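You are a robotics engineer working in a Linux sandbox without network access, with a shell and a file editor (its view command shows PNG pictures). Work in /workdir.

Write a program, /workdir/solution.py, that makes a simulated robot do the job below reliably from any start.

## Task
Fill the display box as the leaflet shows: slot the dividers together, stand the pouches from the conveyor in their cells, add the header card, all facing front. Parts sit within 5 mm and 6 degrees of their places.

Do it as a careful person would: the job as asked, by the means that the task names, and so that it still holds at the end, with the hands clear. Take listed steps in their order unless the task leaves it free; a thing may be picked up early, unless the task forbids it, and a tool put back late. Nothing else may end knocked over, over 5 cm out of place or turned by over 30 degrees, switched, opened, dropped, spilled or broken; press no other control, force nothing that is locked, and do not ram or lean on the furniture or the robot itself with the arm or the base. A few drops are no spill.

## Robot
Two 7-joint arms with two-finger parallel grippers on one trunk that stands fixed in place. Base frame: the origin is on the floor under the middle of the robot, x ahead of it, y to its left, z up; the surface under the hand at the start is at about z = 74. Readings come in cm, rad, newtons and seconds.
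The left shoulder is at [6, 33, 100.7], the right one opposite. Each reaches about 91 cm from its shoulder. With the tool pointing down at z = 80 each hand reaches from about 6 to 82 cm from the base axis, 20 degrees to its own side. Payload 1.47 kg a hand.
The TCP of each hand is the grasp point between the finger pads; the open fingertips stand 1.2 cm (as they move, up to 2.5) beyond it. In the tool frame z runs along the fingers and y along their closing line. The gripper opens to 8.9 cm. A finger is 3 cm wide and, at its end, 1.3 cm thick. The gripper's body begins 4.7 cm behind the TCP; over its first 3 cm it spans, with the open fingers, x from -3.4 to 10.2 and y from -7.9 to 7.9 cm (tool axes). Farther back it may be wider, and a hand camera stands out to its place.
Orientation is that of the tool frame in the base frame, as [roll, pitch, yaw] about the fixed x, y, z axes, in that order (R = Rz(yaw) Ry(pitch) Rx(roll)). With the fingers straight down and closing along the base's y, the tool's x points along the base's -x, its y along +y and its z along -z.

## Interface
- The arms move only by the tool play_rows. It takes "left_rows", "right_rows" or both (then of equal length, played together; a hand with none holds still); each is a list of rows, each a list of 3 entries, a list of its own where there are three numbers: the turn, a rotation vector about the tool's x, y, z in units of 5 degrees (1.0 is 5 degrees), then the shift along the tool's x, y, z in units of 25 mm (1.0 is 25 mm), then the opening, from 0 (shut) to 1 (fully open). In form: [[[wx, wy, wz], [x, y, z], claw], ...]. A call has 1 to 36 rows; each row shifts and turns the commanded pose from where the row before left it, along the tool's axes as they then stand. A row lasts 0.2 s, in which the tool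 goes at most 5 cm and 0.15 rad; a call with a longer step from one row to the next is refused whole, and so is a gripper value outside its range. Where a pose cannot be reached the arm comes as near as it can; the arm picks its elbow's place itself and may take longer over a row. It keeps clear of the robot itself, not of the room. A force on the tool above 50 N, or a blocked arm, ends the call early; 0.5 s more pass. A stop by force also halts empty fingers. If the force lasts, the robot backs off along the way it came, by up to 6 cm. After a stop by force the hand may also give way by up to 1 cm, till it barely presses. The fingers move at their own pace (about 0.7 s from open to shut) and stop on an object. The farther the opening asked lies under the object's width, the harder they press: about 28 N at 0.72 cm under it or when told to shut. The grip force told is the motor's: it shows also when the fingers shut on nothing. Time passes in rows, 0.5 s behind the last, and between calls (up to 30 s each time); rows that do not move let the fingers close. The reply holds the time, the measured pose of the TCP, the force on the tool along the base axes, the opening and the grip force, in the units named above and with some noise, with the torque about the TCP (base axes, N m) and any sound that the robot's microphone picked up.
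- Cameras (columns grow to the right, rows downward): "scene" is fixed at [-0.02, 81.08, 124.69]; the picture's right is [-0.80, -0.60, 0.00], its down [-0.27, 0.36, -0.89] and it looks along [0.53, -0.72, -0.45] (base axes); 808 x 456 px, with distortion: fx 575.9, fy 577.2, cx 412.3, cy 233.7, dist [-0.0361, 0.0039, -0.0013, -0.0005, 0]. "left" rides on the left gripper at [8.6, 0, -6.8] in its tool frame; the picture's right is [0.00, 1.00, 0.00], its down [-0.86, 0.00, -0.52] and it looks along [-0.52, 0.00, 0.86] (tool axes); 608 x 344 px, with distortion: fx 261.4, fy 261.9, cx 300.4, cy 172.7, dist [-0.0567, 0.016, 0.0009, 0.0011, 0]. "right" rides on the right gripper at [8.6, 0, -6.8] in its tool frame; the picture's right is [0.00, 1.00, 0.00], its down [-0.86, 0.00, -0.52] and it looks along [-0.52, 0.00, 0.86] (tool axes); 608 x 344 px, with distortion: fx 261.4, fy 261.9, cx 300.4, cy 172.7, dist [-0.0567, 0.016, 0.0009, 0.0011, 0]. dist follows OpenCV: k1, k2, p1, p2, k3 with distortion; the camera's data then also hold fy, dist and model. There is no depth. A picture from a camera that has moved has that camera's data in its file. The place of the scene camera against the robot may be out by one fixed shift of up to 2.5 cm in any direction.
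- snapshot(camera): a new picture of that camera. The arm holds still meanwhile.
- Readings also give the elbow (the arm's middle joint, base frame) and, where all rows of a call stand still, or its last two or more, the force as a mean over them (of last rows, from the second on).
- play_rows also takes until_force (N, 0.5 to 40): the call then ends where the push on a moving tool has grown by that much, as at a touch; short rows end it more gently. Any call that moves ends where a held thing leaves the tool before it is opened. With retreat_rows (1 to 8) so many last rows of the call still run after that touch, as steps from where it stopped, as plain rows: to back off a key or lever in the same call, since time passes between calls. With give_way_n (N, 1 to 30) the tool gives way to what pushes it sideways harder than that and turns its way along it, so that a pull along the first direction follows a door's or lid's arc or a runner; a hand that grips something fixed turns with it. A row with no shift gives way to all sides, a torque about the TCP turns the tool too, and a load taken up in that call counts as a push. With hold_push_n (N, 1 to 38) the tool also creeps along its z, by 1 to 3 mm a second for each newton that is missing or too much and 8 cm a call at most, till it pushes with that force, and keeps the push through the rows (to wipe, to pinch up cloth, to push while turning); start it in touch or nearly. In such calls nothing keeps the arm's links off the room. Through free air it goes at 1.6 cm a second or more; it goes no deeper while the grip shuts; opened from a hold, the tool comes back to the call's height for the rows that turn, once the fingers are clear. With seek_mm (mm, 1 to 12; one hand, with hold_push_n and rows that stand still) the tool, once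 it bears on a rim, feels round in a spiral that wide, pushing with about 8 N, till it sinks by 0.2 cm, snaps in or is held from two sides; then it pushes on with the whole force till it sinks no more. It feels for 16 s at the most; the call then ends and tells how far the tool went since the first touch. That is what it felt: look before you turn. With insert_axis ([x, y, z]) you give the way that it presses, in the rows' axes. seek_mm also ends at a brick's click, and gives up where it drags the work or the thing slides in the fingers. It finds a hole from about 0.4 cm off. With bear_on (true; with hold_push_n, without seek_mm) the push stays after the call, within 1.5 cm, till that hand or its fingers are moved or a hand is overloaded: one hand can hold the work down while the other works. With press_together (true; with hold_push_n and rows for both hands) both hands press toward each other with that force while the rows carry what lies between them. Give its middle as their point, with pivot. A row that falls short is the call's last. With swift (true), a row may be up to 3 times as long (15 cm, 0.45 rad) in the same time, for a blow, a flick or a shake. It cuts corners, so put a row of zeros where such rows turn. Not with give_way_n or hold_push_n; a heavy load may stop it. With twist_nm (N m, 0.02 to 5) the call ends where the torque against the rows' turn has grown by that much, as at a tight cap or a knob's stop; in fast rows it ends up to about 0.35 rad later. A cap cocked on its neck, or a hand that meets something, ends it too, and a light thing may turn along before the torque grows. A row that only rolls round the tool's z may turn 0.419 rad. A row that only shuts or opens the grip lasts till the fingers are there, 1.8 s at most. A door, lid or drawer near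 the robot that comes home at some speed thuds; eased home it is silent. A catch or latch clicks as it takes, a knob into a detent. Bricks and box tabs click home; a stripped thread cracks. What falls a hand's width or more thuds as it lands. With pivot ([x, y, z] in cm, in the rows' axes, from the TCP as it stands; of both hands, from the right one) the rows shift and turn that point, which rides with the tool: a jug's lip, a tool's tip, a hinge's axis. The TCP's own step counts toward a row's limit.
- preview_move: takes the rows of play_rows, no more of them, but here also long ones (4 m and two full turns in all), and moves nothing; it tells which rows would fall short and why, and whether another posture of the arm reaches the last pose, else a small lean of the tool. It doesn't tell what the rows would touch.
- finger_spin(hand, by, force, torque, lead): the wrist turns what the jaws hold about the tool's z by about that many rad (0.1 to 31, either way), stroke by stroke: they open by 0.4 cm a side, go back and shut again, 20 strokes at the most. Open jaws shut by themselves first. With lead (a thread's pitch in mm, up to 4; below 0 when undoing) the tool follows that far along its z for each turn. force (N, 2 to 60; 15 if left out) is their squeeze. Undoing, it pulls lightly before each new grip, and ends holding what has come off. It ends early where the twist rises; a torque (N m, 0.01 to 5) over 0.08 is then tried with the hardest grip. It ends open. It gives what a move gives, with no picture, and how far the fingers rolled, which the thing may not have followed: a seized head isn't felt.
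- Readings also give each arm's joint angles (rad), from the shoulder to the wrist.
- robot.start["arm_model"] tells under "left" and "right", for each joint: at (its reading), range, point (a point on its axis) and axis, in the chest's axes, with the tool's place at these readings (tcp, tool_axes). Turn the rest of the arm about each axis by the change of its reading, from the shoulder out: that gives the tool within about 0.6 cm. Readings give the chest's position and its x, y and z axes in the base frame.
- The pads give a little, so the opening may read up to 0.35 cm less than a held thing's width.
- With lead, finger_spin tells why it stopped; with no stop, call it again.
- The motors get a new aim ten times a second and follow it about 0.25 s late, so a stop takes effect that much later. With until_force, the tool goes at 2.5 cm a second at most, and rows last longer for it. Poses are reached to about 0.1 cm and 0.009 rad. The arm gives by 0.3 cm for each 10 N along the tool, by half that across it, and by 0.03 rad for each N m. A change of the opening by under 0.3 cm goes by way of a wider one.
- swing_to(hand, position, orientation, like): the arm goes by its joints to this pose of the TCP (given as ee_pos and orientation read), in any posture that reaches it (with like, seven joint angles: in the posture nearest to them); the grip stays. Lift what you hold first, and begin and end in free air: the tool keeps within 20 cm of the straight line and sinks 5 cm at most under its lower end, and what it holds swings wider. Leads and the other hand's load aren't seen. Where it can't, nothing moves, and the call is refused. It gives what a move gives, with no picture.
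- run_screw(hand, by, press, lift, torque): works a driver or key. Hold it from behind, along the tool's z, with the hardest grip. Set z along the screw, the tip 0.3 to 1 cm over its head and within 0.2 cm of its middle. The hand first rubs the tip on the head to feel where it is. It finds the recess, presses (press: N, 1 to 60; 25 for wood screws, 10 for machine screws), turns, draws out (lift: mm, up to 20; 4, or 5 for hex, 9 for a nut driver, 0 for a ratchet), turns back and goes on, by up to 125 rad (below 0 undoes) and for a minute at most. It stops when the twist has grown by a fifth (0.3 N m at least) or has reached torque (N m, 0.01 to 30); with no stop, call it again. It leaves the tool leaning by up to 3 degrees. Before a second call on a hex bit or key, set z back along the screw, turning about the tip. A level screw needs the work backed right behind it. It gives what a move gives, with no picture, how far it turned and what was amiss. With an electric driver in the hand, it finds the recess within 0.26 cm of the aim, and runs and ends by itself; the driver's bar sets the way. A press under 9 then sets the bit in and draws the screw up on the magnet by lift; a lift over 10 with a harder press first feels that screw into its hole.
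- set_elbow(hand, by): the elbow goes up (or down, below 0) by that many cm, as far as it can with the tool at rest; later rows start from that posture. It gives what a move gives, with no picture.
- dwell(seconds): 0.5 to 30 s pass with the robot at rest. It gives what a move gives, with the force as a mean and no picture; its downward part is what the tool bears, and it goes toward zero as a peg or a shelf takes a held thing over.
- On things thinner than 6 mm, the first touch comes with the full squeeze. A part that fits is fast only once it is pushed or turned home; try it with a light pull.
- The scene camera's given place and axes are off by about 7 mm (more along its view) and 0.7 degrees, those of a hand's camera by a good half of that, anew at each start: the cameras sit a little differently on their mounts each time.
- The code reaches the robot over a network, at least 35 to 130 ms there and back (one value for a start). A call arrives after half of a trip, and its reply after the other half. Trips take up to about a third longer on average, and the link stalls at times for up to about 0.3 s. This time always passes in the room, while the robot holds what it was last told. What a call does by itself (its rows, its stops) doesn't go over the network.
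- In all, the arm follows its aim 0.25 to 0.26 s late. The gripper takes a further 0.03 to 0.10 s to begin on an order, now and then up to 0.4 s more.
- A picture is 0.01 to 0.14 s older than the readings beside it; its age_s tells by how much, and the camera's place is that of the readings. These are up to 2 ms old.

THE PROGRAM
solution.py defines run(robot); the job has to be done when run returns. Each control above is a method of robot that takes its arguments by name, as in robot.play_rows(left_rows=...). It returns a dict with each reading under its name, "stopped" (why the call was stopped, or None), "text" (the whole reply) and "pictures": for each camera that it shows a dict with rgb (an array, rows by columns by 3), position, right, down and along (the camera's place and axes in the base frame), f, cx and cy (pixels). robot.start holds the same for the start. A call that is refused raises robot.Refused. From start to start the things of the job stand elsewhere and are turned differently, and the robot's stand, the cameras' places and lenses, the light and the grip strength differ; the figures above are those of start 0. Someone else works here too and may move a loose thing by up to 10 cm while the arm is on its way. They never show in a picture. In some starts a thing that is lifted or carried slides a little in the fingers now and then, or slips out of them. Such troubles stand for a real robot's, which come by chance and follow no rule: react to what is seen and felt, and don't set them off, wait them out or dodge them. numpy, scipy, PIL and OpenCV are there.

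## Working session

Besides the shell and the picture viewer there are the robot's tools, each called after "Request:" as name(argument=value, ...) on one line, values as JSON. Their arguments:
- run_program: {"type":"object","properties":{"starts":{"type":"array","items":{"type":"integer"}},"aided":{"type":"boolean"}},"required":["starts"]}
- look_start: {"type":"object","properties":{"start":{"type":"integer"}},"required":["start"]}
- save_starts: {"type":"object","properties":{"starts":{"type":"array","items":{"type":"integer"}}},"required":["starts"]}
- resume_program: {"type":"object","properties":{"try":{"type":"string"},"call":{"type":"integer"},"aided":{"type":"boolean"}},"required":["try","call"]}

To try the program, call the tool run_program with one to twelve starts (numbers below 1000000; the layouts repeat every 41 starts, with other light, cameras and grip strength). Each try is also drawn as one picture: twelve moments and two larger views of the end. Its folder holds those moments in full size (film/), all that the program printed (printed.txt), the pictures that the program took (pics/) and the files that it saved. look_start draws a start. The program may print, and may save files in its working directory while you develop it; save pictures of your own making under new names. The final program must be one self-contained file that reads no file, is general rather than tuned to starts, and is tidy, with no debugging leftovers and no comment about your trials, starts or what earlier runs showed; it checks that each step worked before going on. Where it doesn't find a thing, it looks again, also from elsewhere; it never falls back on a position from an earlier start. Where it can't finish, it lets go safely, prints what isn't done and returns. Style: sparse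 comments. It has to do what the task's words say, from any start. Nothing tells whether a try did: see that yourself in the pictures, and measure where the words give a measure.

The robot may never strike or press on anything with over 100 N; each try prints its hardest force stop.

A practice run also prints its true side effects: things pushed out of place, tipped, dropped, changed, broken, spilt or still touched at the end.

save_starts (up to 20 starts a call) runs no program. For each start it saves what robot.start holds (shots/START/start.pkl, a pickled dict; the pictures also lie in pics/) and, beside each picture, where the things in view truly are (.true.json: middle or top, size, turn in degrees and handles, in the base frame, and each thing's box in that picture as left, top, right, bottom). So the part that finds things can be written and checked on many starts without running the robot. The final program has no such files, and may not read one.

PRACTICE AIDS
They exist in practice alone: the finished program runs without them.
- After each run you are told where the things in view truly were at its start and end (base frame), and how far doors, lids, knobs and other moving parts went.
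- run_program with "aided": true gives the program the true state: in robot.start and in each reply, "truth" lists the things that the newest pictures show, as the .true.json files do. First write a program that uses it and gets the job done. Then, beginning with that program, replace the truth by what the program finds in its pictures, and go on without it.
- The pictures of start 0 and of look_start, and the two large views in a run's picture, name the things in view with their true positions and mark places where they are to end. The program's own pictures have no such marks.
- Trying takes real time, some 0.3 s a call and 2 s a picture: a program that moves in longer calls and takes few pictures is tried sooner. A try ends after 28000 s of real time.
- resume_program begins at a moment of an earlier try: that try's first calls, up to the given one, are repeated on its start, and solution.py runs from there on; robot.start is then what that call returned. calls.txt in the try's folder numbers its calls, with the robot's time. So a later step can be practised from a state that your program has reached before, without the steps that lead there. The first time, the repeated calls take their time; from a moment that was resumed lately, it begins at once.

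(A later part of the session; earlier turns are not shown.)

```bash
cd /workdir && cat src/c_see.py src/d_arm.py
```

```text
HUES = {"card": (18, 31.5, 0.2, 0.7), "yellow": (31.5, 62, 0.36, 1.0),
        "red": (-16, 11, 0.3, 1.0), "teal": (165, 203, 0.25, 1.0)}
OPPONENT = {"card": (1, 0, -1), "yellow": (0.5, 0.5, -1), "red": (1, -1, 0), "teal": (-1, 0.5, 0.5)}


def white_balanced(rgb):
    image = rgb.astype(np.float32)
    pixels = image[::3, ::3].reshape(-1, 3)
    pixels = pixels[(pixels.min(1) > 40) & (pixels.max(1) < 245)]
    tints, cast = np.log(pixels[:, [0, 2]] / pixels[:, 1:2]), np.zeros(2)
    for radius in (0.3, 0.15, 0.08):
        grey = tints[np.linalg.norm(tints - cast, axis=1) < radius]
        if len(grey) > 200:
            cast = np.median(grey, axis=0)
    return image / np.exp([cast[0], 0, cast[1]]).astype(np.float32)


def sample(image, uv):
    flat = np.reshape(uv, (-1, 2)).astype(np.float32)
    grid = np.resize(flat, (len(flat) // 1000 + 1, 1000, 2))
    values = cv2.remap(image, grid, None, cv2.INTER_LINEAR, borderMode=cv2.BORDER_REPLICATE)
    return values.ravel()[:len(flat)].reshape(np.shape(uv)[:-1])


class Picture:
    """A hand camera's picture. mount is that camera's shared correction (shift, turn); hands are blocks in view."""

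    def __init__(self, shot, mount, hands):
        u, _, vt = np.linalg.svd(np.array([shot["right"], shot["down"], shot["along"]]).T)
        self.given = np.array(shot["position"], float), u @ vt
        self.mount, self.hands = mount, hands
        self.focal = np.array([shot["f"], shot.get("fy", shot["f"])])
        self.centre = np.array([shot["cx"], shot["cy"]])
        self.dist = np.array(shot.get("dist", np.zeros(5)), float)
        image = white_balanced(shot["rgb"])
        self.size = np.array(image.shape[1::-1])
        hue, saturation, value = cv2.split(cv2.cvtColor(cv2.GaussianBlur(image, (0, 0), 0.7) / 255, cv2.COLOR_RGB2HSV))
        hue = (hue + 60) % 360 - 60
        hue[(np.abs(hue - 34) < 4) & (saturation < 0.5) & (value < 0.55)] = 30  # card in the shade
        masks = [(hue > h0) & (hue <= h1) & (saturation > s0) & (saturation <= s1) & (value > 0.13)
                 for h0, h1, s0, s1 in map(HUES.get, COLOURS)]
        self.mask = np.array([cv2.GaussianBlur(m.astype(np.float32), (0, 0), 0.8) for m in masks])
        self.image = image

    def frame(self):
        p, R = self.given
        return p + R @ self.mount[:3], R @ spun(self.mount[3:])

    def project(self, points):
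        p, R = self.frame()
        q = (points - p) @ R
        z = np.maximum(q[..., 2], 0.5)
        x, y = q[..., 0] / z, q[..., 1] / z
        k1, k2, p1, p2, k3 = self.dist
        r = np.minimum(x * x + y * y, 2.5)
        g = 1 + r * (k1 + r * (k2 + r * k3))
        uv = np.stack([x * g + 2 * p1 * x * y + p2 * (r + 2 * x * x), y * g + p1 * (r + 2 * y * y) + 2 * p2 * x * y], -1)
        return uv * self.focal + self.centre

    def rays(self, uv):
        K = np.array([[self.focal[0], 0, self.centre[0]], [0, self.focal[1], self.centre[1]], [0, 0, 1]])
        flat = cv2.undistortPoints(np.reshape(uv, (-1, 1, 2)).astype(float), K, self.dist).reshape(-1, 2)
        return unit(np.c_[flat, np.ones(len(flat))] @ self.frame()[1].T).reshape(np.shape(uv)[:-1] + (3,))

    def holds(self, uv, margin):
        u, v = uv[..., 0], uv[..., 1]
        return (u > margin) & (v > margin) & (u < self.size[0] - 1 - margin) & (v < self.size[1] - 1 - margin)

    def edge_offsets(self, colour, uv, normal, reach):
        """Along each outward normal, where the colour ends (px), and whether it clearly does."""
        s = np.arange(-reach - 3, reach + 3.01, 0.5)
        lines = uv[:, None] + s[:, None] * normal[:, None]
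        side = normal[:, None, ::-1] * [1, -1]
        tint = self.image @ np.array(OPPONENT[colour], np.float32)
        tint = sum(sample(tint, lines + k * side) for k in (-1, 0, 1)) / 3
        mask = sample(self.mask[COLOURS.index(colour)], lines)
        fall = tint[:, 4:-8] - tint[:, 8:-4]
        bounded = (np.maximum(mask[:, 3:-9], mask[:, 1:-11]) > 0.5) & (mask[:, 12:] < 0.35)
        s = s[6:-6]
        k = np.argmax(fall * bounded * np.exp(-(s / reach) ** 2), 1)
        rows = np.arange(len(uv))
        found = bounded[rows, k] & (fall[rows, k] > 6)
        weight = np.maximum(fall - 0.6 * fall[rows, k][:, None], 0) * (np.abs(s - s[k][:, None]) <= 2) + 1e-9
        return (weight * s).sum(1) / weight.sum(1), found


def outline(picture, points, spacing=4.0):
    """Points along the silhouette of a convex body, with their outward normals in the picture."""
    p, R = picture.frame()
    q = (points - p) @ R
    flat = q[:, :2] / np.maximum(q[:, 2:], 0.5) * picture.focal
    ring = cv2.convexHull(flat.astype(np.float32), returnPoints=False)[:, 0]
    a, b = ring, np.roll(ring, -1)
    ends = np.cumsum(np.linalg.norm(flat[b] - flat[a], axis=1))
    at = np.arange(spacing / 2, ends[-1], max(spacing, ends[-1] / 400))
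    k = np.searchsorted(ends, at)
    share = 1 - (ends[k] - at) / np.diff(ends, prepend=0)[k]
    za, zb = np.maximum(q[a[k], 2], 0.5), np.maximum(q[b[k], 2], 0.5)
    share = share * za / (share * za + (1 - share) * zb)
    edge = points[b[k]] - points[a[k]]
    on = points[a[k]] + share[:, None] * edge
    along = unit(picture.project(on + 0.01 * edge) - picture.project(on) + 1e-12)
    return on, along[:, ::-1] * [1, -1]


def edge_matches(thing, picture, others, reach):
    """The thing's outline points that should show, each with the edge found near it: points, normals, pixels, found."""
    eye = picture.frame()[0]
    screens = Blocks.joined([picture.hands] + [t.solid() for t in others])
    parts = [(np.zeros((0, 3)), np.zeros((0, 2)), np.zeros((0, 2)), np.zeros(0, bool))]
    for colour, points, facing in thing.patches:
        if facing is not None and unit(thing.local(eye)) @ facing < 0.08:
            continue
        on, normal = outline(picture, thing.world(points))
        uv = picture.project(on)
        keep = picture.holds(uv, 5)
        if not keep.any():
            continue
        on, normal, uv = on[keep], normal[keep], uv[keep]
        distance = np.linalg.norm(on - eye, axis=1)
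        keep = (screens.hit(eye, picture.rays(np.array([uv - 2 * normal, uv + 2 * normal]))) > distance - 0.9).all(0)
        if thing.kind == "box":
            local = thing.local(on)
            keep &= ~((local[:, 0] < -7) & (local[:, 2] < RIM - 0.3))
            keep &= np.isinf(thing.solid().hit(eye, picture.rays(uv + 3 * normal), 0))
        offset, found = picture.edge_offsets(colour, uv, normal, reach)
        alike = Blocks.joined(t.solid() for t in others if any(patch[0] == colour for patch in t.patches))
        keep &= found | np.isinf(alike.hit(eye, picture.rays(uv + 3 * normal)))
        parts.append((thing.local(on)[keep], normal[keep], (uv + offset[:, None] * normal)[keep], found[keep]))
    return [np.concatenate(column) for column in zip(*parts)]


def refine(thing, pictures, others, slack, mounts=(), reaches=(9, 5, 3, 2.5), pivot=None):
    """Fits the pose, and these camera mounts, to the edges in the pictures.

    slack: how far the pose may be off along and about the thing's own axes. Gives the share of edges that agree.
    """
    p0, R0 = thing.p.copy(), thing.R.copy()
    pivot = np.zeros(3) if pivot is None else pivot
    blur = 6 + 6 * len(mounts)
    sigma = np.concatenate([slack, *[[0.4, 0.4, 0.6, 0.5, 0.5, 0.5]] * len(mounts), [0.3] * len(pictures)])
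    x = np.concatenate([np.zeros(6), *mounts, np.zeros(len(pictures))])
    for reach in reaches:
        matches = [edge_matches(thing, picture, others, reach) for picture in pictures]
        for _ in range(3):
            H, g, agree = np.diag(sigma ** -2.0), x / sigma ** 2, []
            for n, (picture, (local, normal, target, found)) in enumerate(zip(pictures, matches)):
                points = thing.world(local)
                uv = picture.project(points)
                slope = ((picture.project(points[:, None] + 0.01 * EYE3) - uv[:, None]) * normal[:, None]).sum(2) / 0.01
                J = np.zeros((len(uv), len(x)))
                J[:, :3], J[:, blur + n] = slope @ R0, 1
                J[:, 3:6] = np.radians(np.cross(points - thing.world(pivot), slope) @ R0)
                eye, axes = picture.frame()
                for k, mount in enumerate(mounts):
                    if mount is picture.mount:
                        J[:, 6 + 6 * k:12 + 6 * k] = -np.c_[slope @ axes, np.radians(np.cross(points - eye, slope) @ axes)]
                miss = ((uv - target) * normal).sum(1) + x[blur + n]
                weight = found / (1 + (miss / (reach / 3.5)) ** 2) / (1 + found.sum() / 60)
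                H, g = H + J.T @ (weight[:, None] * J), g + J.T @ (weight * miss)
                agree += list(found & (np.abs(miss) < 1.5))
            x = x - np.linalg.solve(H, g)
            thing.R = R0 @ spun(x[3:6])
            thing.p = p0 + R0 @ (x[:3] + pivot) - thing.R @ pivot
            for k, mount in enumerate(mounts):
                mount[:] = x[6 + 6 * k:12 + 6 * k]
    thing.doubt = np.sqrt(np.diag(np.linalg.inv(H))[:6])
    return np.sum(agree) / max(len(agree), 30)


def agreement(thing, pictures, others):
    """How many coloured pixels the thing should show at its pose, and the share of them that is there."""
    coloured = thing.chance > 0.8
    points, normals = thing.world(thing.point[coloured]), thing.normal[coloured] @ thing.R.T
    screens = Blocks.joined(t.solid() for t in others)
    due = right = 0.0
    for picture in pictures:
        eye, uv = picture.frame()[0], picture.project(points)
        distance, rays = np.linalg.norm(points - eye, axis=1), unit(points - eye)
        shown = picture.holds(uv, 2) & (np.minimum(screens.hit(eye, rays), picture.hands.hit(eye, rays)) > distance - 0.6)
        pixels = shown * thing.area[coloured] * np.maximum(-(rays * normals).sum(1), 0) * picture.focal.prod() / distance ** 2
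        u, v = np.clip(uv + 0.5, 0, picture.size - 1).astype(int).T
        due, right = due + pixels.sum(), right + pixels @ picture.mask[thing.colour[coloured], v, u]
    return due, right / (due + 1e-9)


class Evidence:
    """Pictures with what is already accounted for in them, to weigh guesses at one thing's pose."""

    STEP, STRAY = 4, 0.06

    def __init__(self, thing, pictures, others):
        self.thing, self.views = thing, []
        for picture in pictures:
            eye = picture.frame()[0]
            grid = np.mgrid[:picture.size[0]:self.STEP, :picture.size[1]:self.STEP].T + (self.STEP - 1) / 2
            rays = picture.rays(grid)
            depth = picture.hands.hit(eye, rays)
            covered = np.zeros((len(COLOURS),) + depth.shape, np.float32)
            for other in others:
                near = rays @ unit(other.p - eye) > 1 - other.radius ** 2 / np.sum((other.p - eye) ** 2)
                near |= np.linalg.norm(other.p - eye) < other.radius
                begins = np.full(depth.shape, np.inf)
                begins[near] = other.solid().hit(eye, rays[near], 0.25)
                depth = np.minimum(depth, begins)
                covered[[COLOURS.index(c) for c in other.colours]] += np.isfinite(begins)
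            covered = covered.repeat(self.STEP, 1).repeat(self.STEP, 2)[:, :picture.size[1], :picture.size[0]]
            self.views.append((picture, depth, picture.mask * (covered == 0)))

    def score(self, p, R):
        """How much better each guess explains the pictures than the thing's not being there."""
        t, total = self.thing, np.zeros(len(p))
        gain, loss = np.log(t.chance / self.STRAY), np.log((1 - t.chance) / (1 - self.STRAY))
        for k in np.array_split(np.arange(len(p)), len(p) // 200 + 1):
            points, normals = p[k, None] + t.point @ R[k].transpose(0, 2, 1), t.normal @ R[k].transpose(0, 2, 1)
            for picture, depth, fresh in self.views:
                away = picture.frame()[0] - points
                distance, facing = np.sqrt(np.einsum("ijk,ijk->ij", away, away)), np.einsum("ijk,ijk->ij", away, normals)
                uv = picture.project(points)
                u, v = np.clip(uv + 0.5, 0, picture.size - 1).astype(int).transpose(2, 0, 1)
                shown = picture.holds(uv, 1) & (facing > 0) & (distance < depth[v // self.STEP, u // self.STEP] + 0.9)
                area = shown * t.area * facing / distance
                total[k] += (area * (fresh[t.colour, v, u] * gain + (1 - picture.mask[t.colour, v, u]) * loss)).sum(1)
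        return total

    def guesses(self, R, levels, rng):
        """For each attitude, a position that rests on its level and puts a mark on an unexplained pixel."""
        t, out = self.thing, []
        spots = [(view[0], c, np.argwhere(view[2][c] > 0.9)[:, ::-1]) for view in self.views for c in np.unique(t.colour)]
        spots = [s for s in spots if len(s[2]) > 20]
        for i, (picture, c, pixels) in enumerate(spots):
            k = np.arange(i, len(R), len(spots))
            mark = t.point[rng.choice(np.flatnonzero((t.colour == c) & (t.chance > 0.3)), len(k))]
            arm = (R[k] @ mark[..., None])[..., 0]
            height = levels[k] - (R[k, 2] @ t.hull.T).min(1) + arm[:, 2]
            eye, rays = picture.frame()[0], picture.rays(pixels[rng.integers(len(pixels), size=len(k))])
            out.append((eye + rays * ((height - eye[2]) / np.minimum(rays[:, 2], -0.01))[:, None] - arm, R[k]))
        return [np.concatenate(column) for column in zip((np.zeros((0, 3)), R[:0]), *out)]

    def climb(self, p, R, freedom, rng, rounds=14, tries=30):
        """Improves each guess by random steps that shrink. freedom scales the steps along and about the base axes."""
        rows = np.arange(len(p))
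        for size in np.geomspace(1, 0.1, rounds):
            steps = rng.normal(size=(len(p), tries, 6)) * freedom * size * rng.uniform(0.2, 1, (len(p), tries, 1))
            steps[:, 0] = 0
            ps, Rs = p[:, None] + steps[..., :3], spun(steps[..., 3:].reshape(-1, 3)).reshape(-1, tries, 3, 3) @ R[:, None]
            scores = self.score(ps.reshape(-1, 3), Rs.reshape(-1, 3, 3)).reshape(-1, tries)
            best = scores.argmax(1)
            p, R = ps[rows, best], Rs[rows, best]
        return p, R, scores[rows, best]

    def search(self, R, levels, within, freedom, rng, keep=8):
        """The best few poses as (score, p, R), best first."""
        p, R = self.guesses(R, levels, rng)
        inside = within(p)
        p, R = p[inside], R[inside]
        scores, picks = self.score(p, R), []
        while len(picks) < keep and scores.max(initial=-np.inf) > -np.inf:
            k = scores.argmax()
            picks.append(k)
            scores[(np.linalg.norm(p - p[k], axis=1) < 2.5) & ((R * R[k]).sum((1, 2)) > 2.5)] = -np.inf
        if not picks:
            return []
        p, R, scores = self.climb(p[picks], R[picks], freedom, rng)
        return [(scores[k], p[k], R[k]) for k in np.argsort(-scores) if within(p[k:k + 1])[0]]
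# A pose is [x, y, z, yaw, tilt, lean]: fingers down, turned by yaw, tilted about the closing line, leant across it.
def attitude(poses):
    poses = np.asarray(poses, float)
    angles = np.stack([poses[..., -3], -poses[..., -1], 180 + poses[..., -2]], -1)
    return Rot.from_euler("ZXY", angles.reshape(-1, 3), degrees=True).as_matrix().reshape(angles.shape + (3,))


def raised(pose, height):
    return pose + [0, 0, height, 0, 0, 0]


def backed(pose, distance):
    return np.concatenate([pose[..., :3] - attitude(pose)[..., 2] * distance, pose[..., 3:]], -1)


def between(a, b, step, spin):
    """Poses from a, not included, to b."""
    n = int(max(1, np.ceil(np.linalg.norm(b[:3] - a[:3]) / step), np.ceil(np.abs(b[3:] - a[3:]).sum() / spin)))
    return a + (b - a) * np.arange(1, n + 1)[:, None] / n


class Arm:
    def __init__(self, robot, name):
        self.robot, self.name, self.last = robot, name, robot.start
        self.side = 1 if name == "left" else -1
        self.opening, self.mount, self.load, self.hold = FULL_OPEN, np.zeros(6), None, None
        model = robot.start["arm_model"][name]
        shoulder, elbow, wrist = (np.array(model["point"][k]) for k in (0, 3, 5))
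        hand, along = model["tcp"] - wrist, unit(np.array(model["tool_axes"][2]))
        self.shoulder = shoulder + robot.start["chest position"]
        self.upper, self.fore = np.linalg.norm(elbow - shoulder), np.linalg.norm(wrist - elbow)
        self.crank = np.arccos(abs(unit(wrist - elbow) @ model["axis"][4]))
        self.hand_length, self.hand_offset = hand @ along, np.linalg.norm(np.cross(hand, along))
        p, R = self.frame()
        self.camera = (robot.start["pictures"][name]["position"] - p) @ R
        self.aim = self.poses(p, R)
        self.aim[3] += 360 * np.round((self.roll() - self.posture(self.aim)[1]) / 360)

    def read(self, key):
        return np.array(self.last[f"{self.name}_{key}"], float)

    def roll(self):
        return self.side * np.degrees(self.read("joint angles")[6])

    def frame(self):
        return self.read("ee_pos"), Rot.from_euler("xyz", self.read("orientation")).as_matrix()

    def bearing(self, p):
        return np.degrees(np.arctan2(p[..., 1] - self.shoulder[1], p[..., 0] - self.shoulder[0]))

    def poses(self, p, R, near=None):
        """As poses, with the yaw that the wrist's range allows, or the one nearest to near."""
        yaw, lean, tilt = Rot.from_matrix(R @ DOWN).as_euler("ZXY", degrees=True).T
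        near = self.bearing(p) + 180 if near is None else near
        return np.concatenate([p, np.stack([near + wrap(yaw - near), tilt, -lean], -1)], -1)

    def measured(self):
        return self.poses(*self.frame(), self.aim[3])

    def posture(self, poses):
        """With the elbow up: the reach left over, the wrist's roll and its bend."""
        def dot(a, b):
            return (a * b).sum(-1, keepdims=True)

        R = attitude(poses)
        x, z = R[..., 0], R[..., 2]
        forearm = base = poses[..., :3] - self.hand_length * z - self.shoulder
        for _ in range(3):
            out = unit(forearm - z * dot(forearm, z))
            line = base - self.hand_offset * out
            span, line = np.sqrt(dot(line, line)), unit(line)
            cosine = (span ** 2 + self.fore ** 2 - self.upper ** 2) / (2 * span * self.fore)
            dip = np.arccos(np.clip(cosine, -1, 1)) + self.crank
            forearm = np.cos(dip) * line - np.sin(dip) * unit(UP - line * line[..., 2:])
        roll = np.degrees(np.arctan2(dot(np.cross(x, out), z), dot(x, out)))[..., 0]
        level = poses[..., 3] - 180 - self.bearing(poses)
        bend = np.degrees(np.arccos(np.clip(dot(forearm, z), -1, 1)))[..., 0]
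        return self.upper + self.fore - span[..., 0], level + wrap(roll - level), bend

    def strain(self, poses):
        """Below 0 where the arm can take the pose; below -3 where it does so with ease."""
        spare, roll, bend = self.posture(poses)
        return np.max([1.5 - spare, spare - 49.5, (np.abs(roll) - 160) / 6, (15 - bend) / 4, (bend - 150) / 6], axis=0)

    def play(self, poses, **options):
        """One call. Steers by what was measured; false if it was stopped or fell short."""
        rows = []
        for a, b in zip([self.aim, *poses], poses):
            R = attitude(a)
            rows.append([(Rot.from_matrix(R.T @ attitude(b)).as_rotvec(degrees=True) / 5).tolist(),
                         ((b - a)[:3] @ R / 2.5).tolist(), self.opening / FULL_OPEN])
        self.last = self.robot.play_rows(**{f"{self.name}_rows": rows}, **options)
        off = self.measured() - poses[-1]
        off[3] = wrap(off[3])
        arrived = not self.last["stopped"] and np.abs(off[:3]).max() < 0.9 and np.abs(off[3:]).max() < 2.5
        if arrived:
            self.aim = poses[-1] + 0.6 * off
        else:
            self.aim = self.poses(*self.frame())
            self.aim[3] += 360 * np.round((self.roll() - self.posture(self.aim)[1]) / 360)
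        return arrived

    def move(self, *goals, step=4.0, spin=8.0, **options):
        """Along straight legs, with a still row at each corner."""
        poses = [pose for a, b in zip([self.aim, *goals], goals) for pose in (*between(a, b, step, spin), b)][:-1]
        return all(self.play(poses[i:i + 36], **options) and not self.has_lost() for i in range(0, len(poses), 36))

    def settle(self, goal, within=0.08):
        for _ in range(3):
            off = np.abs(self.measured() - goal)
            if off[:3].max() < within and off[3:].max() < within * 4:
                break
            self.move(goal)

    def grip(self, opening):
        self.opening = opening
        self.play([self.aim])
        return float(self.read("width"))

    def has_lost(self):
        return self.load is not None and (self.read("width") < 0.1 or "left the tool" in str(self.last["stopped"]))

    def solid(self):
        return hand_blocks(float(self.read("width"))).placed(*self.frame())
```

```bash
cd /workdir && cat src/e_plan.py src/f_job.py
```

```text
MARGIN = 1.3


def clearance(blocks, poses, obstacles):
    poses = np.reshape(poses, (-1, 6))
    return blocks.placed(poses[:, :3], attitude(poses)).gaps(obstacles).reshape(len(poses), -1).min(1)


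class Router:
    """Free ways for the hand's blocks from start to end. toll(points) makes some places dearer."""

    def __init__(self, arm, start, end, blocks, obstacles, toll=None):
        self.arm, self.ends, self.blocks, self.obstacles = arm, np.array([start, end]), blocks, obstacles
        self.room = clearance(blocks, self.ends, obstacles)
        self.strain = max(0, arm.strain(self.ends).max() + 0.3)
        self.toll = toll or (lambda points: np.ones(points.shape[:-1]))

    def allows(self, poses, gaps):
        """Near an end that is itself tight, the way may be as tight."""
        away = np.linalg.norm(poses[..., None, :3] - self.ends[:, :3], axis=-1)
        needed = self.room - 0.1 + np.clip(0.3 - self.room, 0, 0.3 * away) + 0.15 * np.maximum(away - 8, 0)
        ok = gaps >= np.minimum(needed.min(-1), MARGIN)
        if ok.any():
            ok[ok] = self.arm.strain(poses[ok]) <= self.strain
        return ok

    def is_free(self, a, b):
        poses = between(a, b, 1.2, 5)
        return self.allows(poses, clearance(self.blocks, poses, self.obstacles)).all()

    def free_points(self, ticks, angles):
        points = lattice(ticks)
        gaps = self.blocks.placed(np.zeros(3), attitude(angles)).gap_field(self.obstacles, ticks)
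        return self.allows(np.concatenate([points, np.broadcast_to(angles, points.shape)], -1), gaps)

    def cheapest(self, spare):
        """Through a grid: at the first attitude, then turning on the spot, then at the last one."""
        low, high = self.ends[:, :3].min(0) - [spare + 4, spare, 0], self.ends[:, :3].max(0) + [spare / 2, spare, spare + 4]
        ticks = [np.union1d(np.arange(low[k] + 0.01, high[k], 1.7), self.ends[:, k]) for k in range(3)]
        points = lattice(ticks)
        free = np.array([self.free_points(ticks, end[3:]) for end in self.ends])
        nodes = np.full(free.shape, -1)
        nodes[free] = np.arange(free.sum())
        poses = np.concatenate([np.c_[points[f], np.tile(end[3:], (f.sum(), 1))] for f, end in zip(free, self.ends)])
        turning = free[:, ::2, ::2, ::2].all(0)
        for pose in between(np.r_[0, 0, 0, self.ends[0, 3:]], np.r_[0, 0, 0, self.ends[1, 3:]], 1, 15)[:-1]:
            turning &= self.free_points([t[::2] for t in ticks], pose[3:])
        links = [nodes[:, ::2, ::2, ::2][:, turning]]
        for step in list(itertools.product((-1, 0, 1), repeat=3))[:13]:
            pair = np.array([nodes[(..., *(slice(max(s * d, 0), min(s * d, 0) or None) for d in step))] for s in (1, -1)])
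            links.append(pair[:, (pair >= 0).all(0)])
        a, b = np.concatenate(links, 1)
        costs = np.linalg.norm(poses[a, :3] - poses[b, :3], axis=1) * self.toll(poses[:, :3])[a] + 1e-3
        first, node = (nodes[(e, *(np.searchsorted(ticks[k], self.ends[e, k]) for k in range(3)))] for e in (0, 1))
        before = dijkstra(coo_matrix((costs, (a, b)), (len(poses),) * 2), False, first, return_predecessors=True)[1]
        path = []
        while node >= 0:
            path.insert(0, node)
            node = before[node]
        return poses[path] if path[:1] == [first] else None

    def price(self, poses):
        return np.linalg.norm(np.diff(poses[:, :3], axis=0), axis=1) @ self.toll(poses[1:, :3])

    def corners(self):
        """The way as a few straight legs, or None."""
        if self.is_free(*self.ends):
            return [self.ends[1]]
        path = next((path for path in map(self.cheapest, (9, 22)) if path is not None), None)
        if path is None:
            return None
        corners, i = [], 0
        while i < len(path) - 1:
            i = next((j for j in range(len(path) - 1, i + 1, -1)
                      if self.price(np.vstack([path[i], between(path[i], path[j], 1.7, 360)])) < 1.1 * self.price(path[i:j + 1]) + 1
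                      and self.is_free(path[i], path[j])), i + 1)
            corners.append(path[i])
        return corners


def viewpoints(arm, thing, distances, obstacles, screens, unlike, rng):
    """Poses from which the arm's camera shows the thing well, and not as the pictures in unlike do: (merit, pose)."""
    n = 700
    R = attitude(np.c_[rng.uniform(0, 360, n), rng.uniform(-28, 30, n), np.zeros(n)])
    sight = unit(np.c_[np.full(n, -0.35), rng.uniform(-0.7, 0.7, n), np.ones(n)]) * rng.uniform(*distances, (n, 1))
    poses = arm.poses(thing.p - (R @ (arm.camera + sight)[..., None])[..., 0], R)
    poses = poses[(arm.strain(poses) < -0.5) & (arm.posture(poses)[0] < 40)]
    if len(poses):
        poses = poses[clearance(hand_blocks(FULL_OPEN), poses, obstacles) > MARGIN + 0.3]
    if not len(poses):
        return []
    R = attitude(poses)
    eyes = poses[:, :3] + R @ arm.camera
    k = rng.permutation(len(thing.point))[:48]
    rays = thing.world(thing.point[k]) - eyes[:, None]
    distance, rays = np.linalg.norm(rays, axis=2), unit(rays)
    q = rays @ R
    framed = (q[..., 0] < -0.02 * q[..., 2]) & (q[..., 0] > -0.78 * q[..., 2]) & (np.abs(q[..., 1]) < q[..., 2] - 0.4 * q[..., 0])
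    shown = framed & (screens.hit(eyes[:, None], rays) > distance - 0.9)
    size = shown * thing.area[k] * np.maximum(-(rays * (thing.normal[k] @ thing.R.T)).sum(2), 0) / distance
    merit = np.log(size.sum(1) + 1e-3) + 4 * framed.mean(1) - 0.15 * np.maximum(arm.strain(poses) + 3, 0)
    merit -= 0.01 * np.linalg.norm(poses[:, :3] - arm.aim[:3], axis=1) + 0.002 * np.abs(poses[:, 3:] - arm.aim[3:]).sum(1)
    for picture in unlike:
        merit -= 2 * np.exp(-(1 - unit(eyes - thing.p) @ unit(picture.frame()[0] - thing.p)) / 0.15)
    return [(merit[k], poses[k]) for k in np.argsort(-merit)[:5]]


class Grasp:
    """The tool's pose in a part's own frame, with the openings to come and go with and the width it then holds."""

    def __init__(self, p, R, openings, width, cost):
        self.p, self.R, self.openings, self.width, self.cost = p, R, openings, width, cost

    def pose(self, arm, p, R):
        return arm.poses(p + R @ self.p, R @ self.R)

    def effort(self, arm, p, R, rise):
        """How hard the arm finds it to hold the part there, and that much higher; inf where it can't."""
        pose = self.pose(arm, p, R)
        strain = arm.strain(np.array([pose, backed(pose, 4), raised(pose, rise)]))
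        down = -attitude(pose)[..., 2, 2]
        able = (strain.max(0) < 0) & (down > 0.25)
        return np.where(able, 0.5 * np.maximum(strain + 3, 0).sum(0) + 2 * (1 - down), np.inf)

    def fitting(self, arm, p, R, obstacles):
        """The openings with which the hand can come to the part there."""
        pose = self.pose(arm, p, R)
        if clearance(hand_blocks(self.width), pose, obstacles)[0] < 0.02:
            return []
        return [w for w in self.openings if clearance(hand_blocks(w), [backed(pose, d) for d in (0, 2, 4)], obstacles).min() > 0.2]


def top_pinches(thing):
    """The fingers on both faces, over the middle of the top edge."""
    pouch, grasps = thing.kind == "pouch", []
    for yaw, tilt in itertools.product((90, 270), range(-35, 36, 5)):
        R = attitude([yaw, tilt, 0])
        depth = (1.8 if pouch else 2.1) - np.sin(np.radians(abs(tilt)))
        p = (thing.half[2] - depth / 2) * UP + R[:, 2] * (depth / 2 / -R[2, 2] - finger_tip(0))
        grasps.append(Grasp(p, R, (3.5, 2.2) if pouch else (2.0, 1.4), 0.3, 0.05 * abs(tilt)))
    return grasps


def seam_clamps():
    """The fingers on a pouch's two side seams."""
    grasps = []
    for yaw, tilt, z, depth in itertools.product((0, 180), range(-165, 181, 15), (-2.5, -0.5, 2), (0.1, 0.6, 1.5)):
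        R, width = attitude([yaw, tilt, 0]), 2 * pouch_skin(0, 1, z + 1)[1]
        grasps.append(Grasp(z * UP + R[:, 2] * (depth - finger_tip(width)), R, (FULL_OPEN, 8.0), width, 3 - depth + 0.1 * abs(z)))
    return grasps
class Stuck(Exception):
    """The job can't go on."""


CALIBRATION_POSES = [(0, -3, 18, 90, 0), (0, 8, 21, 90, 5), (-2, 0, 23, 180, 22), (0, -8, 21, 270, 5), (0, 3, 18, 270, 0)]


class Workplace:
    """What stands where, and the arms that go and look."""

    def __init__(self, robot):
        self.robot, self.rng = robot, np.random.default_rng(0)
        self.arms = [Arm(robot, "left"), Arm(robot, "right")]
        self.arm = None
        self.box, self.fixtures = make_box(), make_fixtures()
        self.cards = [make_divider(kind) for kind in ("long divider", "short divider") for _ in range(2)] + [make_header()]
        self.pouches = [make_pouch(flavour) for flavour in FLAVOURS for _ in range(3)]
        self.unsurveyed = Blocks.spanning((10.5, 25.5, -62, 52, 0, 17), (4, 8, 17, 44, 0, 19), (-7, 7, 17, 44, 0, 6.5),
                                          (-5, 5, -35, -19, 0, 6.5))
        self.strayed = []

    def others(self, thing=None):
        return [t for t in (self.box, *self.fixtures, *self.cards, *self.pouches) if t is not thing and t.p is not None]

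    def obstacles(self, arm, but=None):
        sets = [t.solid() for t in self.others(but)] + [a.solid() for a in self.arms if a is not arm]
        if self.box.p is not None:
            sets.append(self.unsurveyed.placed(self.box.p, self.box.R))
        return Blocks.joined(sets)

    def picture_of(self, arm, shot):
        fingers = finger_blocks(float(arm.read("width"))).placed(*arm.frame())
        return Picture(shot, arm.mount, Blocks.joined([fingers] + [a.solid() for a in self.arms if a is not arm]))

    def snap(self, arm):
        """A new picture; pouches that it doesn't show where they should be are noted."""
        picture = self.picture_of(arm, self.robot.snapshot(camera=arm.name)["pictures"][arm.name])
        for pouch in self.pouches:
            if pouch.p is not None and pouch is not arm.load and pouch not in self.strayed:
                due, share = agreement(pouch, [picture], self.others(pouch))
                if due > 500 and share < 0.45:
                    self.strayed.append(pouch)
        return picture

    def travel(self, arm, goal):
        """Takes the empty hand to the goal."""
        for _ in range(3):
            if abs(arm.roll() - arm.posture(arm.aim)[1]) > 14 and clearance(hand_blocks(arm.opening), arm.aim, self.obstacles(arm)) > 1:
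                arm.last = self.robot.set_elbow(hand=arm.name, by=30 if arm.read("elbow")[2] > arm.shoulder[2] - 10 else 50)
            blocks = Blocks.joined([hand_blocks(arm.opening), finger_blocks(float(arm.read("width")))])
            corners = Router(arm, arm.aim, goal, blocks, self.obstacles(arm)).corners()
            if corners is None:
                return False
            if arm.move(*corners):
                return True
        return False

    def park(self, arm):
        rest = np.array([36, arm.side * 56, 110, 180 + arm.side * 30, 0, 0], float)
        if np.linalg.norm(arm.aim[:3] - rest[:3]) > 3 and not self.travel(arm, rest):
            raise Stuck(f"the {arm.name} arm can't get out of the way")

    def use(self, arm):
        if arm is not self.arm:
            self.park(self.arms[arm is self.arms[0]])
            self.arm = arm

    def look(self, thing, unlike=(), distances=None, arms=None):
        """Goes where the thing shows well and takes a picture. Gives a list with that picture, if any."""
        distances = distances or (19, 17 + 1.5 * thing.radius)
        screens = Blocks.joined(t.solid() for t in self.others(thing))
        options = []
        for arm in arms or self.arms:
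            obstacles = Blocks.joined([screens, thing.solid(), self.unsurveyed.placed(self.box.p, self.box.R)])
            options += [(merit - 0.5 * (arm is not self.arm), pose, arm)
                        for merit, pose in viewpoints(arm, thing, distances, obstacles, screens, unlike, self.rng)]
        for _, pose, arm in sorted(options, key=lambda option: -option[0]):
            self.use(arm)
            arm.opening = FULL_OPEN
            if self.travel(arm, pose):
                return [self.snap(arm)]
        return []

    def find_box(self):
        pictures = [self.picture_of(arm, self.robot.start["pictures"][arm.name]) for arm in self.arms]
        lookouts = [(arm, [x, arm.side * y, 114, 180, 30, 0]) for x, y in ((38, 22), (50, 35)) for arm in self.arms]
        while True:
            R = turn("z", self.rng.uniform(-40, 40, 3000))
            found = Evidence(self.box, pictures, []).search(
                R, np.full(len(R), TABLE), lambda p: np.hypot(p[:, 0] - 45, p[:, 1]) < 45, [1.5, 1.5, 0, 0, 0, 8], self.rng)
            if found:
                _, self.box.p, self.box.R = found[0]
                due, share = agreement(self.box, pictures, [])
                if due > 6000 and share > 0.9:
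                    return self.fit_box(pictures, [2, 2, 0.003, 0.003, 0.003, 5])
            self.box.p = None
            if not lookouts:
                raise Stuck("the box is not in sight")
            arm, pose = lookouts.pop(0)
            self.travel(arm, np.array(pose, float))
            pictures.append(self.snap(arm))

    def fit_box(self, pictures, slack, **options):
        share = refine(self.box, pictures, [t for t in self.others(self.box) if t not in self.fixtures], slack, **options)
        for fixture in self.fixtures:
            fixture.p, fixture.R = self.box.p, self.box.R
        return share

    def calibrate(self, arm):
        """Pictures of the box from all round, which tell how this camera sits on its mount."""
        self.use(arm)
        arm.opening, pictures = FULL_OPEN, []
        for x, y, z, yaw, tilt in CALIBRATION_POSES[::arm.side]:
            pose = arm.poses(self.box.world(np.array([x, y, z])), self.box.R @ attitude([yaw, tilt, 0]))
            while arm.strain(pose) > -1.5 and pose[0] > 25:
                pose[:2] += unit(arm.shoulder[:2] - pose[:2])
            if self.travel(arm, pose):
                pictures.append(self.snap(arm))
        return pictures

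    def survey(self):
        """Finds the box, the cameras' corrections and every part."""
        self.find_box()
        stations = {self.arms[1]: [(18, -12), (18, -40), (0, -27)], self.arms[0]: [(18, 13), (18, 38), (-1, 30)]}
        boxed, pictures = [], []
        for arm in stations:
            boxed += self.calibrate(arm)
            share = self.fit_box(boxed, [1, 1, 0.003, 0.003, 0.003, 2], mounts=[a.mount for a in self.arms], reaches=(14, 8, 4, 2.5, 2.5))
            if share < 0.6:
                raise Stuck("the box can't be measured")
            pictures += self.scan(stations[arm], [], [arm])
        pictures += [boxed[k] for k in (1, 3, -4, -2)]
        for _ in range(3):
            for thing in self.cards[::-1][:1] + self.cards[:4] + self.pouches:
                if thing.p is None:
                    self.find_delivered(thing, pictures)
            missing = [t for t in self.cards + self.pouches if t.p is None]
            if not missing:
                self.unsurveyed = Blocks.spanning()
                return
            for arm in stations:
                pictures += self.scan(stations[arm], pictures, [arm])
        raise Stuck(f"a {missing[0].name} is not in sight")

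    def scan(self, spots, unlike, arms=None):
        """A wide picture of each spot (x, y in the box's frame)."""
        probe, pictures = make_pouch("red"), []
        for x, y in spots:
            probe.p = self.box.world(np.array([x, y, 5.5 + BELT_TOP * (x > 12)]))
            probe.R = turn("y", 60)
            pictures += self.look(probe, unlike, (30, 36), arms)
        return pictures

    def find_delivered(self, thing, pictures):
        """Finds a pouch that stands on the belt, or a card that stands in a rack."""
        def within(p):
            x, y = self.box.local(p)[:, :2].T
            return (np.abs(x - BELT_MIDDLE) < 7) & (np.abs(y) < 70) if pouch else (np.abs(x) < 11) & (np.abs(np.abs(y) - 35) < 17)

        pouch, n = thing.kind == "pouch", 2500
        R = self.box.R @ turn("z", self.rng.uniform(-180, 180, n) if pouch else self.rng.normal(0, 2, n))
        level = self.box.p[2] + (BELT_TOP if pouch else RACK_FLOOR)
        freedom = [1, 1, 0, 0, 0, 30] if pouch else [0.8, 1.5, 0, 0, 0, 2]
        evidence = Evidence(thing, pictures, self.others(thing))
        for _, thing.p, thing.R in evidence.search(R, np.full(n, level), within, freedom, self.rng, keep=5)[:2]:
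            if self.confirm(thing, pictures, thing.play, evidence):
                return
        thing.p = None

    def confirm(self, thing, pictures, slack, evidence=None):
        """Fits a pose that is about right, turns a pouch round if its print says so, and tells whether all agrees."""
        others = self.others(thing)
        edges = refine(thing, pictures, others, slack)
        if evidence and thing.kind == "pouch":
            ways = np.array([thing.R, thing.R @ turn("z", 180)])
            thing.R = ways[evidence.score(np.array([thing.p] * 2), ways).argmax()]
        due, share = agreement(thing, pictures, others)
        return due > 150 and share > 0.7 and edges > 0.4

    def locate(self, thing, pictures=()):
        """Looks closely at where the part should be, and searches if it isn't there. Gives the pictures."""
        before, pictures = (thing.p, thing.R), list(pictures)
        if thing in self.strayed:
            self.strayed.remove(thing)
        for looks in range(3):
            pictures += self.look(thing, pictures)
            if self.is_upright(thing):
                found = self.confirm(thing, pictures, thing.play, Evidence(thing, pictures, self.others(thing)))
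            else:
                found = len(pictures) > 1 and self.pin_down(thing, pictures)
            if found and (thing.doubt[:2].max() < 0.08 and thing.doubt[5] < 1.8 or looks == 2):
                return pictures
            thing.p, thing.R = before
            if looks and not found:
                break
        return self.hunt(thing, pictures)

    def is_upright(self, thing):
        return thing.R[2, 2] > (0.9999 if thing.kind == "pouch" else 0.99)

    def hunt(self, thing, pictures):
        """Searches for a part, lying or standing, in widening circles round its last known place."""
        last = thing.p, thing.R
        x, y, z = self.box.local(thing.p)
        rounds = [[(x, y)] * 2, [(x, y - 14), (x, y + 14), (x - 12, y), (x + 10, y)],
                  [(u, v) for u in (20, -2) for v in (-45, -15, 15, 45)]]
        for spots in rounds:
            thing.p = None
            self.unsurveyed = Blocks.spanning((x - 12, x + 12, y - 12, y + 12, 0, min(z + thing.half[2], 18)))
            for spot in spots:
                pictures = pictures + self.scan([spot], pictures[-2:])
            self.unsurveyed = Blocks.spanning()
            for score, thing.p, thing.R in self.search(thing, pictures, last)[:2]:
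                if score < 12:
                    break
                close = self.look(thing)
                close += self.look(thing, close)
                if self.pin_down(thing, close + pictures[-3:]):
                    self.strayed = [t for t in self.strayed if t is not thing]
                    return close
                pictures = pictures + close
        thing.p, thing.R = last
        raise Stuck(f"a {thing.name} is not in sight")

    def search(self, thing, pictures, last):
        def within(p):
            return (np.linalg.norm(p - last[0], axis=1) < 70) & (p[:, 2] > TABLE - 1) & (p[:, 2] < TABLE + 7.5 + thing.half[2])

        n, rng = 3000, self.rng
        lying = turn("y", rng.choice([-1, 1], n) * (99 if thing.kind == "pouch" else 90))
        R = np.concatenate([turn("z", rng.uniform(0, 360, n)), turn("z", rng.uniform(0, 360, n)) @ lying,
                            Rot.random(n, rng).as_matrix(), last[1] @ spun(rng.normal(0, 4, (n // 3, 3)))])
        levels = TABLE + rng.choice([0, 0, FLOOR, BELT_TOP, BELT_TOP, 2.7], len(R))
        return Evidence(thing, pictures, self.others(thing)).search(rng.permutation(R), levels, within, [1, 1, 1, 14, 14, 14], rng)

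    def pin_down(self, thing, pictures):
        """Settles which way round a roughly found part is and fits it; tells whether all agrees."""
        evidence = Evidence(thing, pictures, self.others(thing))
        R = np.array([thing.R @ spun(180 * axis) for axis in (np.zeros(3), *EYE3)] * 2)
        p, R, scores = evidence.climb(np.tile(thing.p, (8, 1)), R, [0.9, 0.9, 0.9, 12, 12, 12], self.rng, rounds=20)
        thing.p, thing.R = p[scores.argmax()], R[scores.argmax()]
        if not self.confirm(thing, pictures, ANYHOW):
            return False
        foot = thing.p[2] - thing.half[2] - TABLE
        level = min((0, FLOOR, BELT_TOP if thing.kind == "pouch" else RACK_FLOOR), key=lambda z: abs(z - foot))
        if thing.R[2, 2] > 0.996 and abs(foot - level) < 0.5:
            thing.p[2], thing.R = TABLE + level + thing.half[2], turn("z", np.degrees(np.arctan2(thing.R[1, 0], thing.R[0, 0])))
            return self.confirm(thing, pictures, thing.play, evidence)
        return True
```

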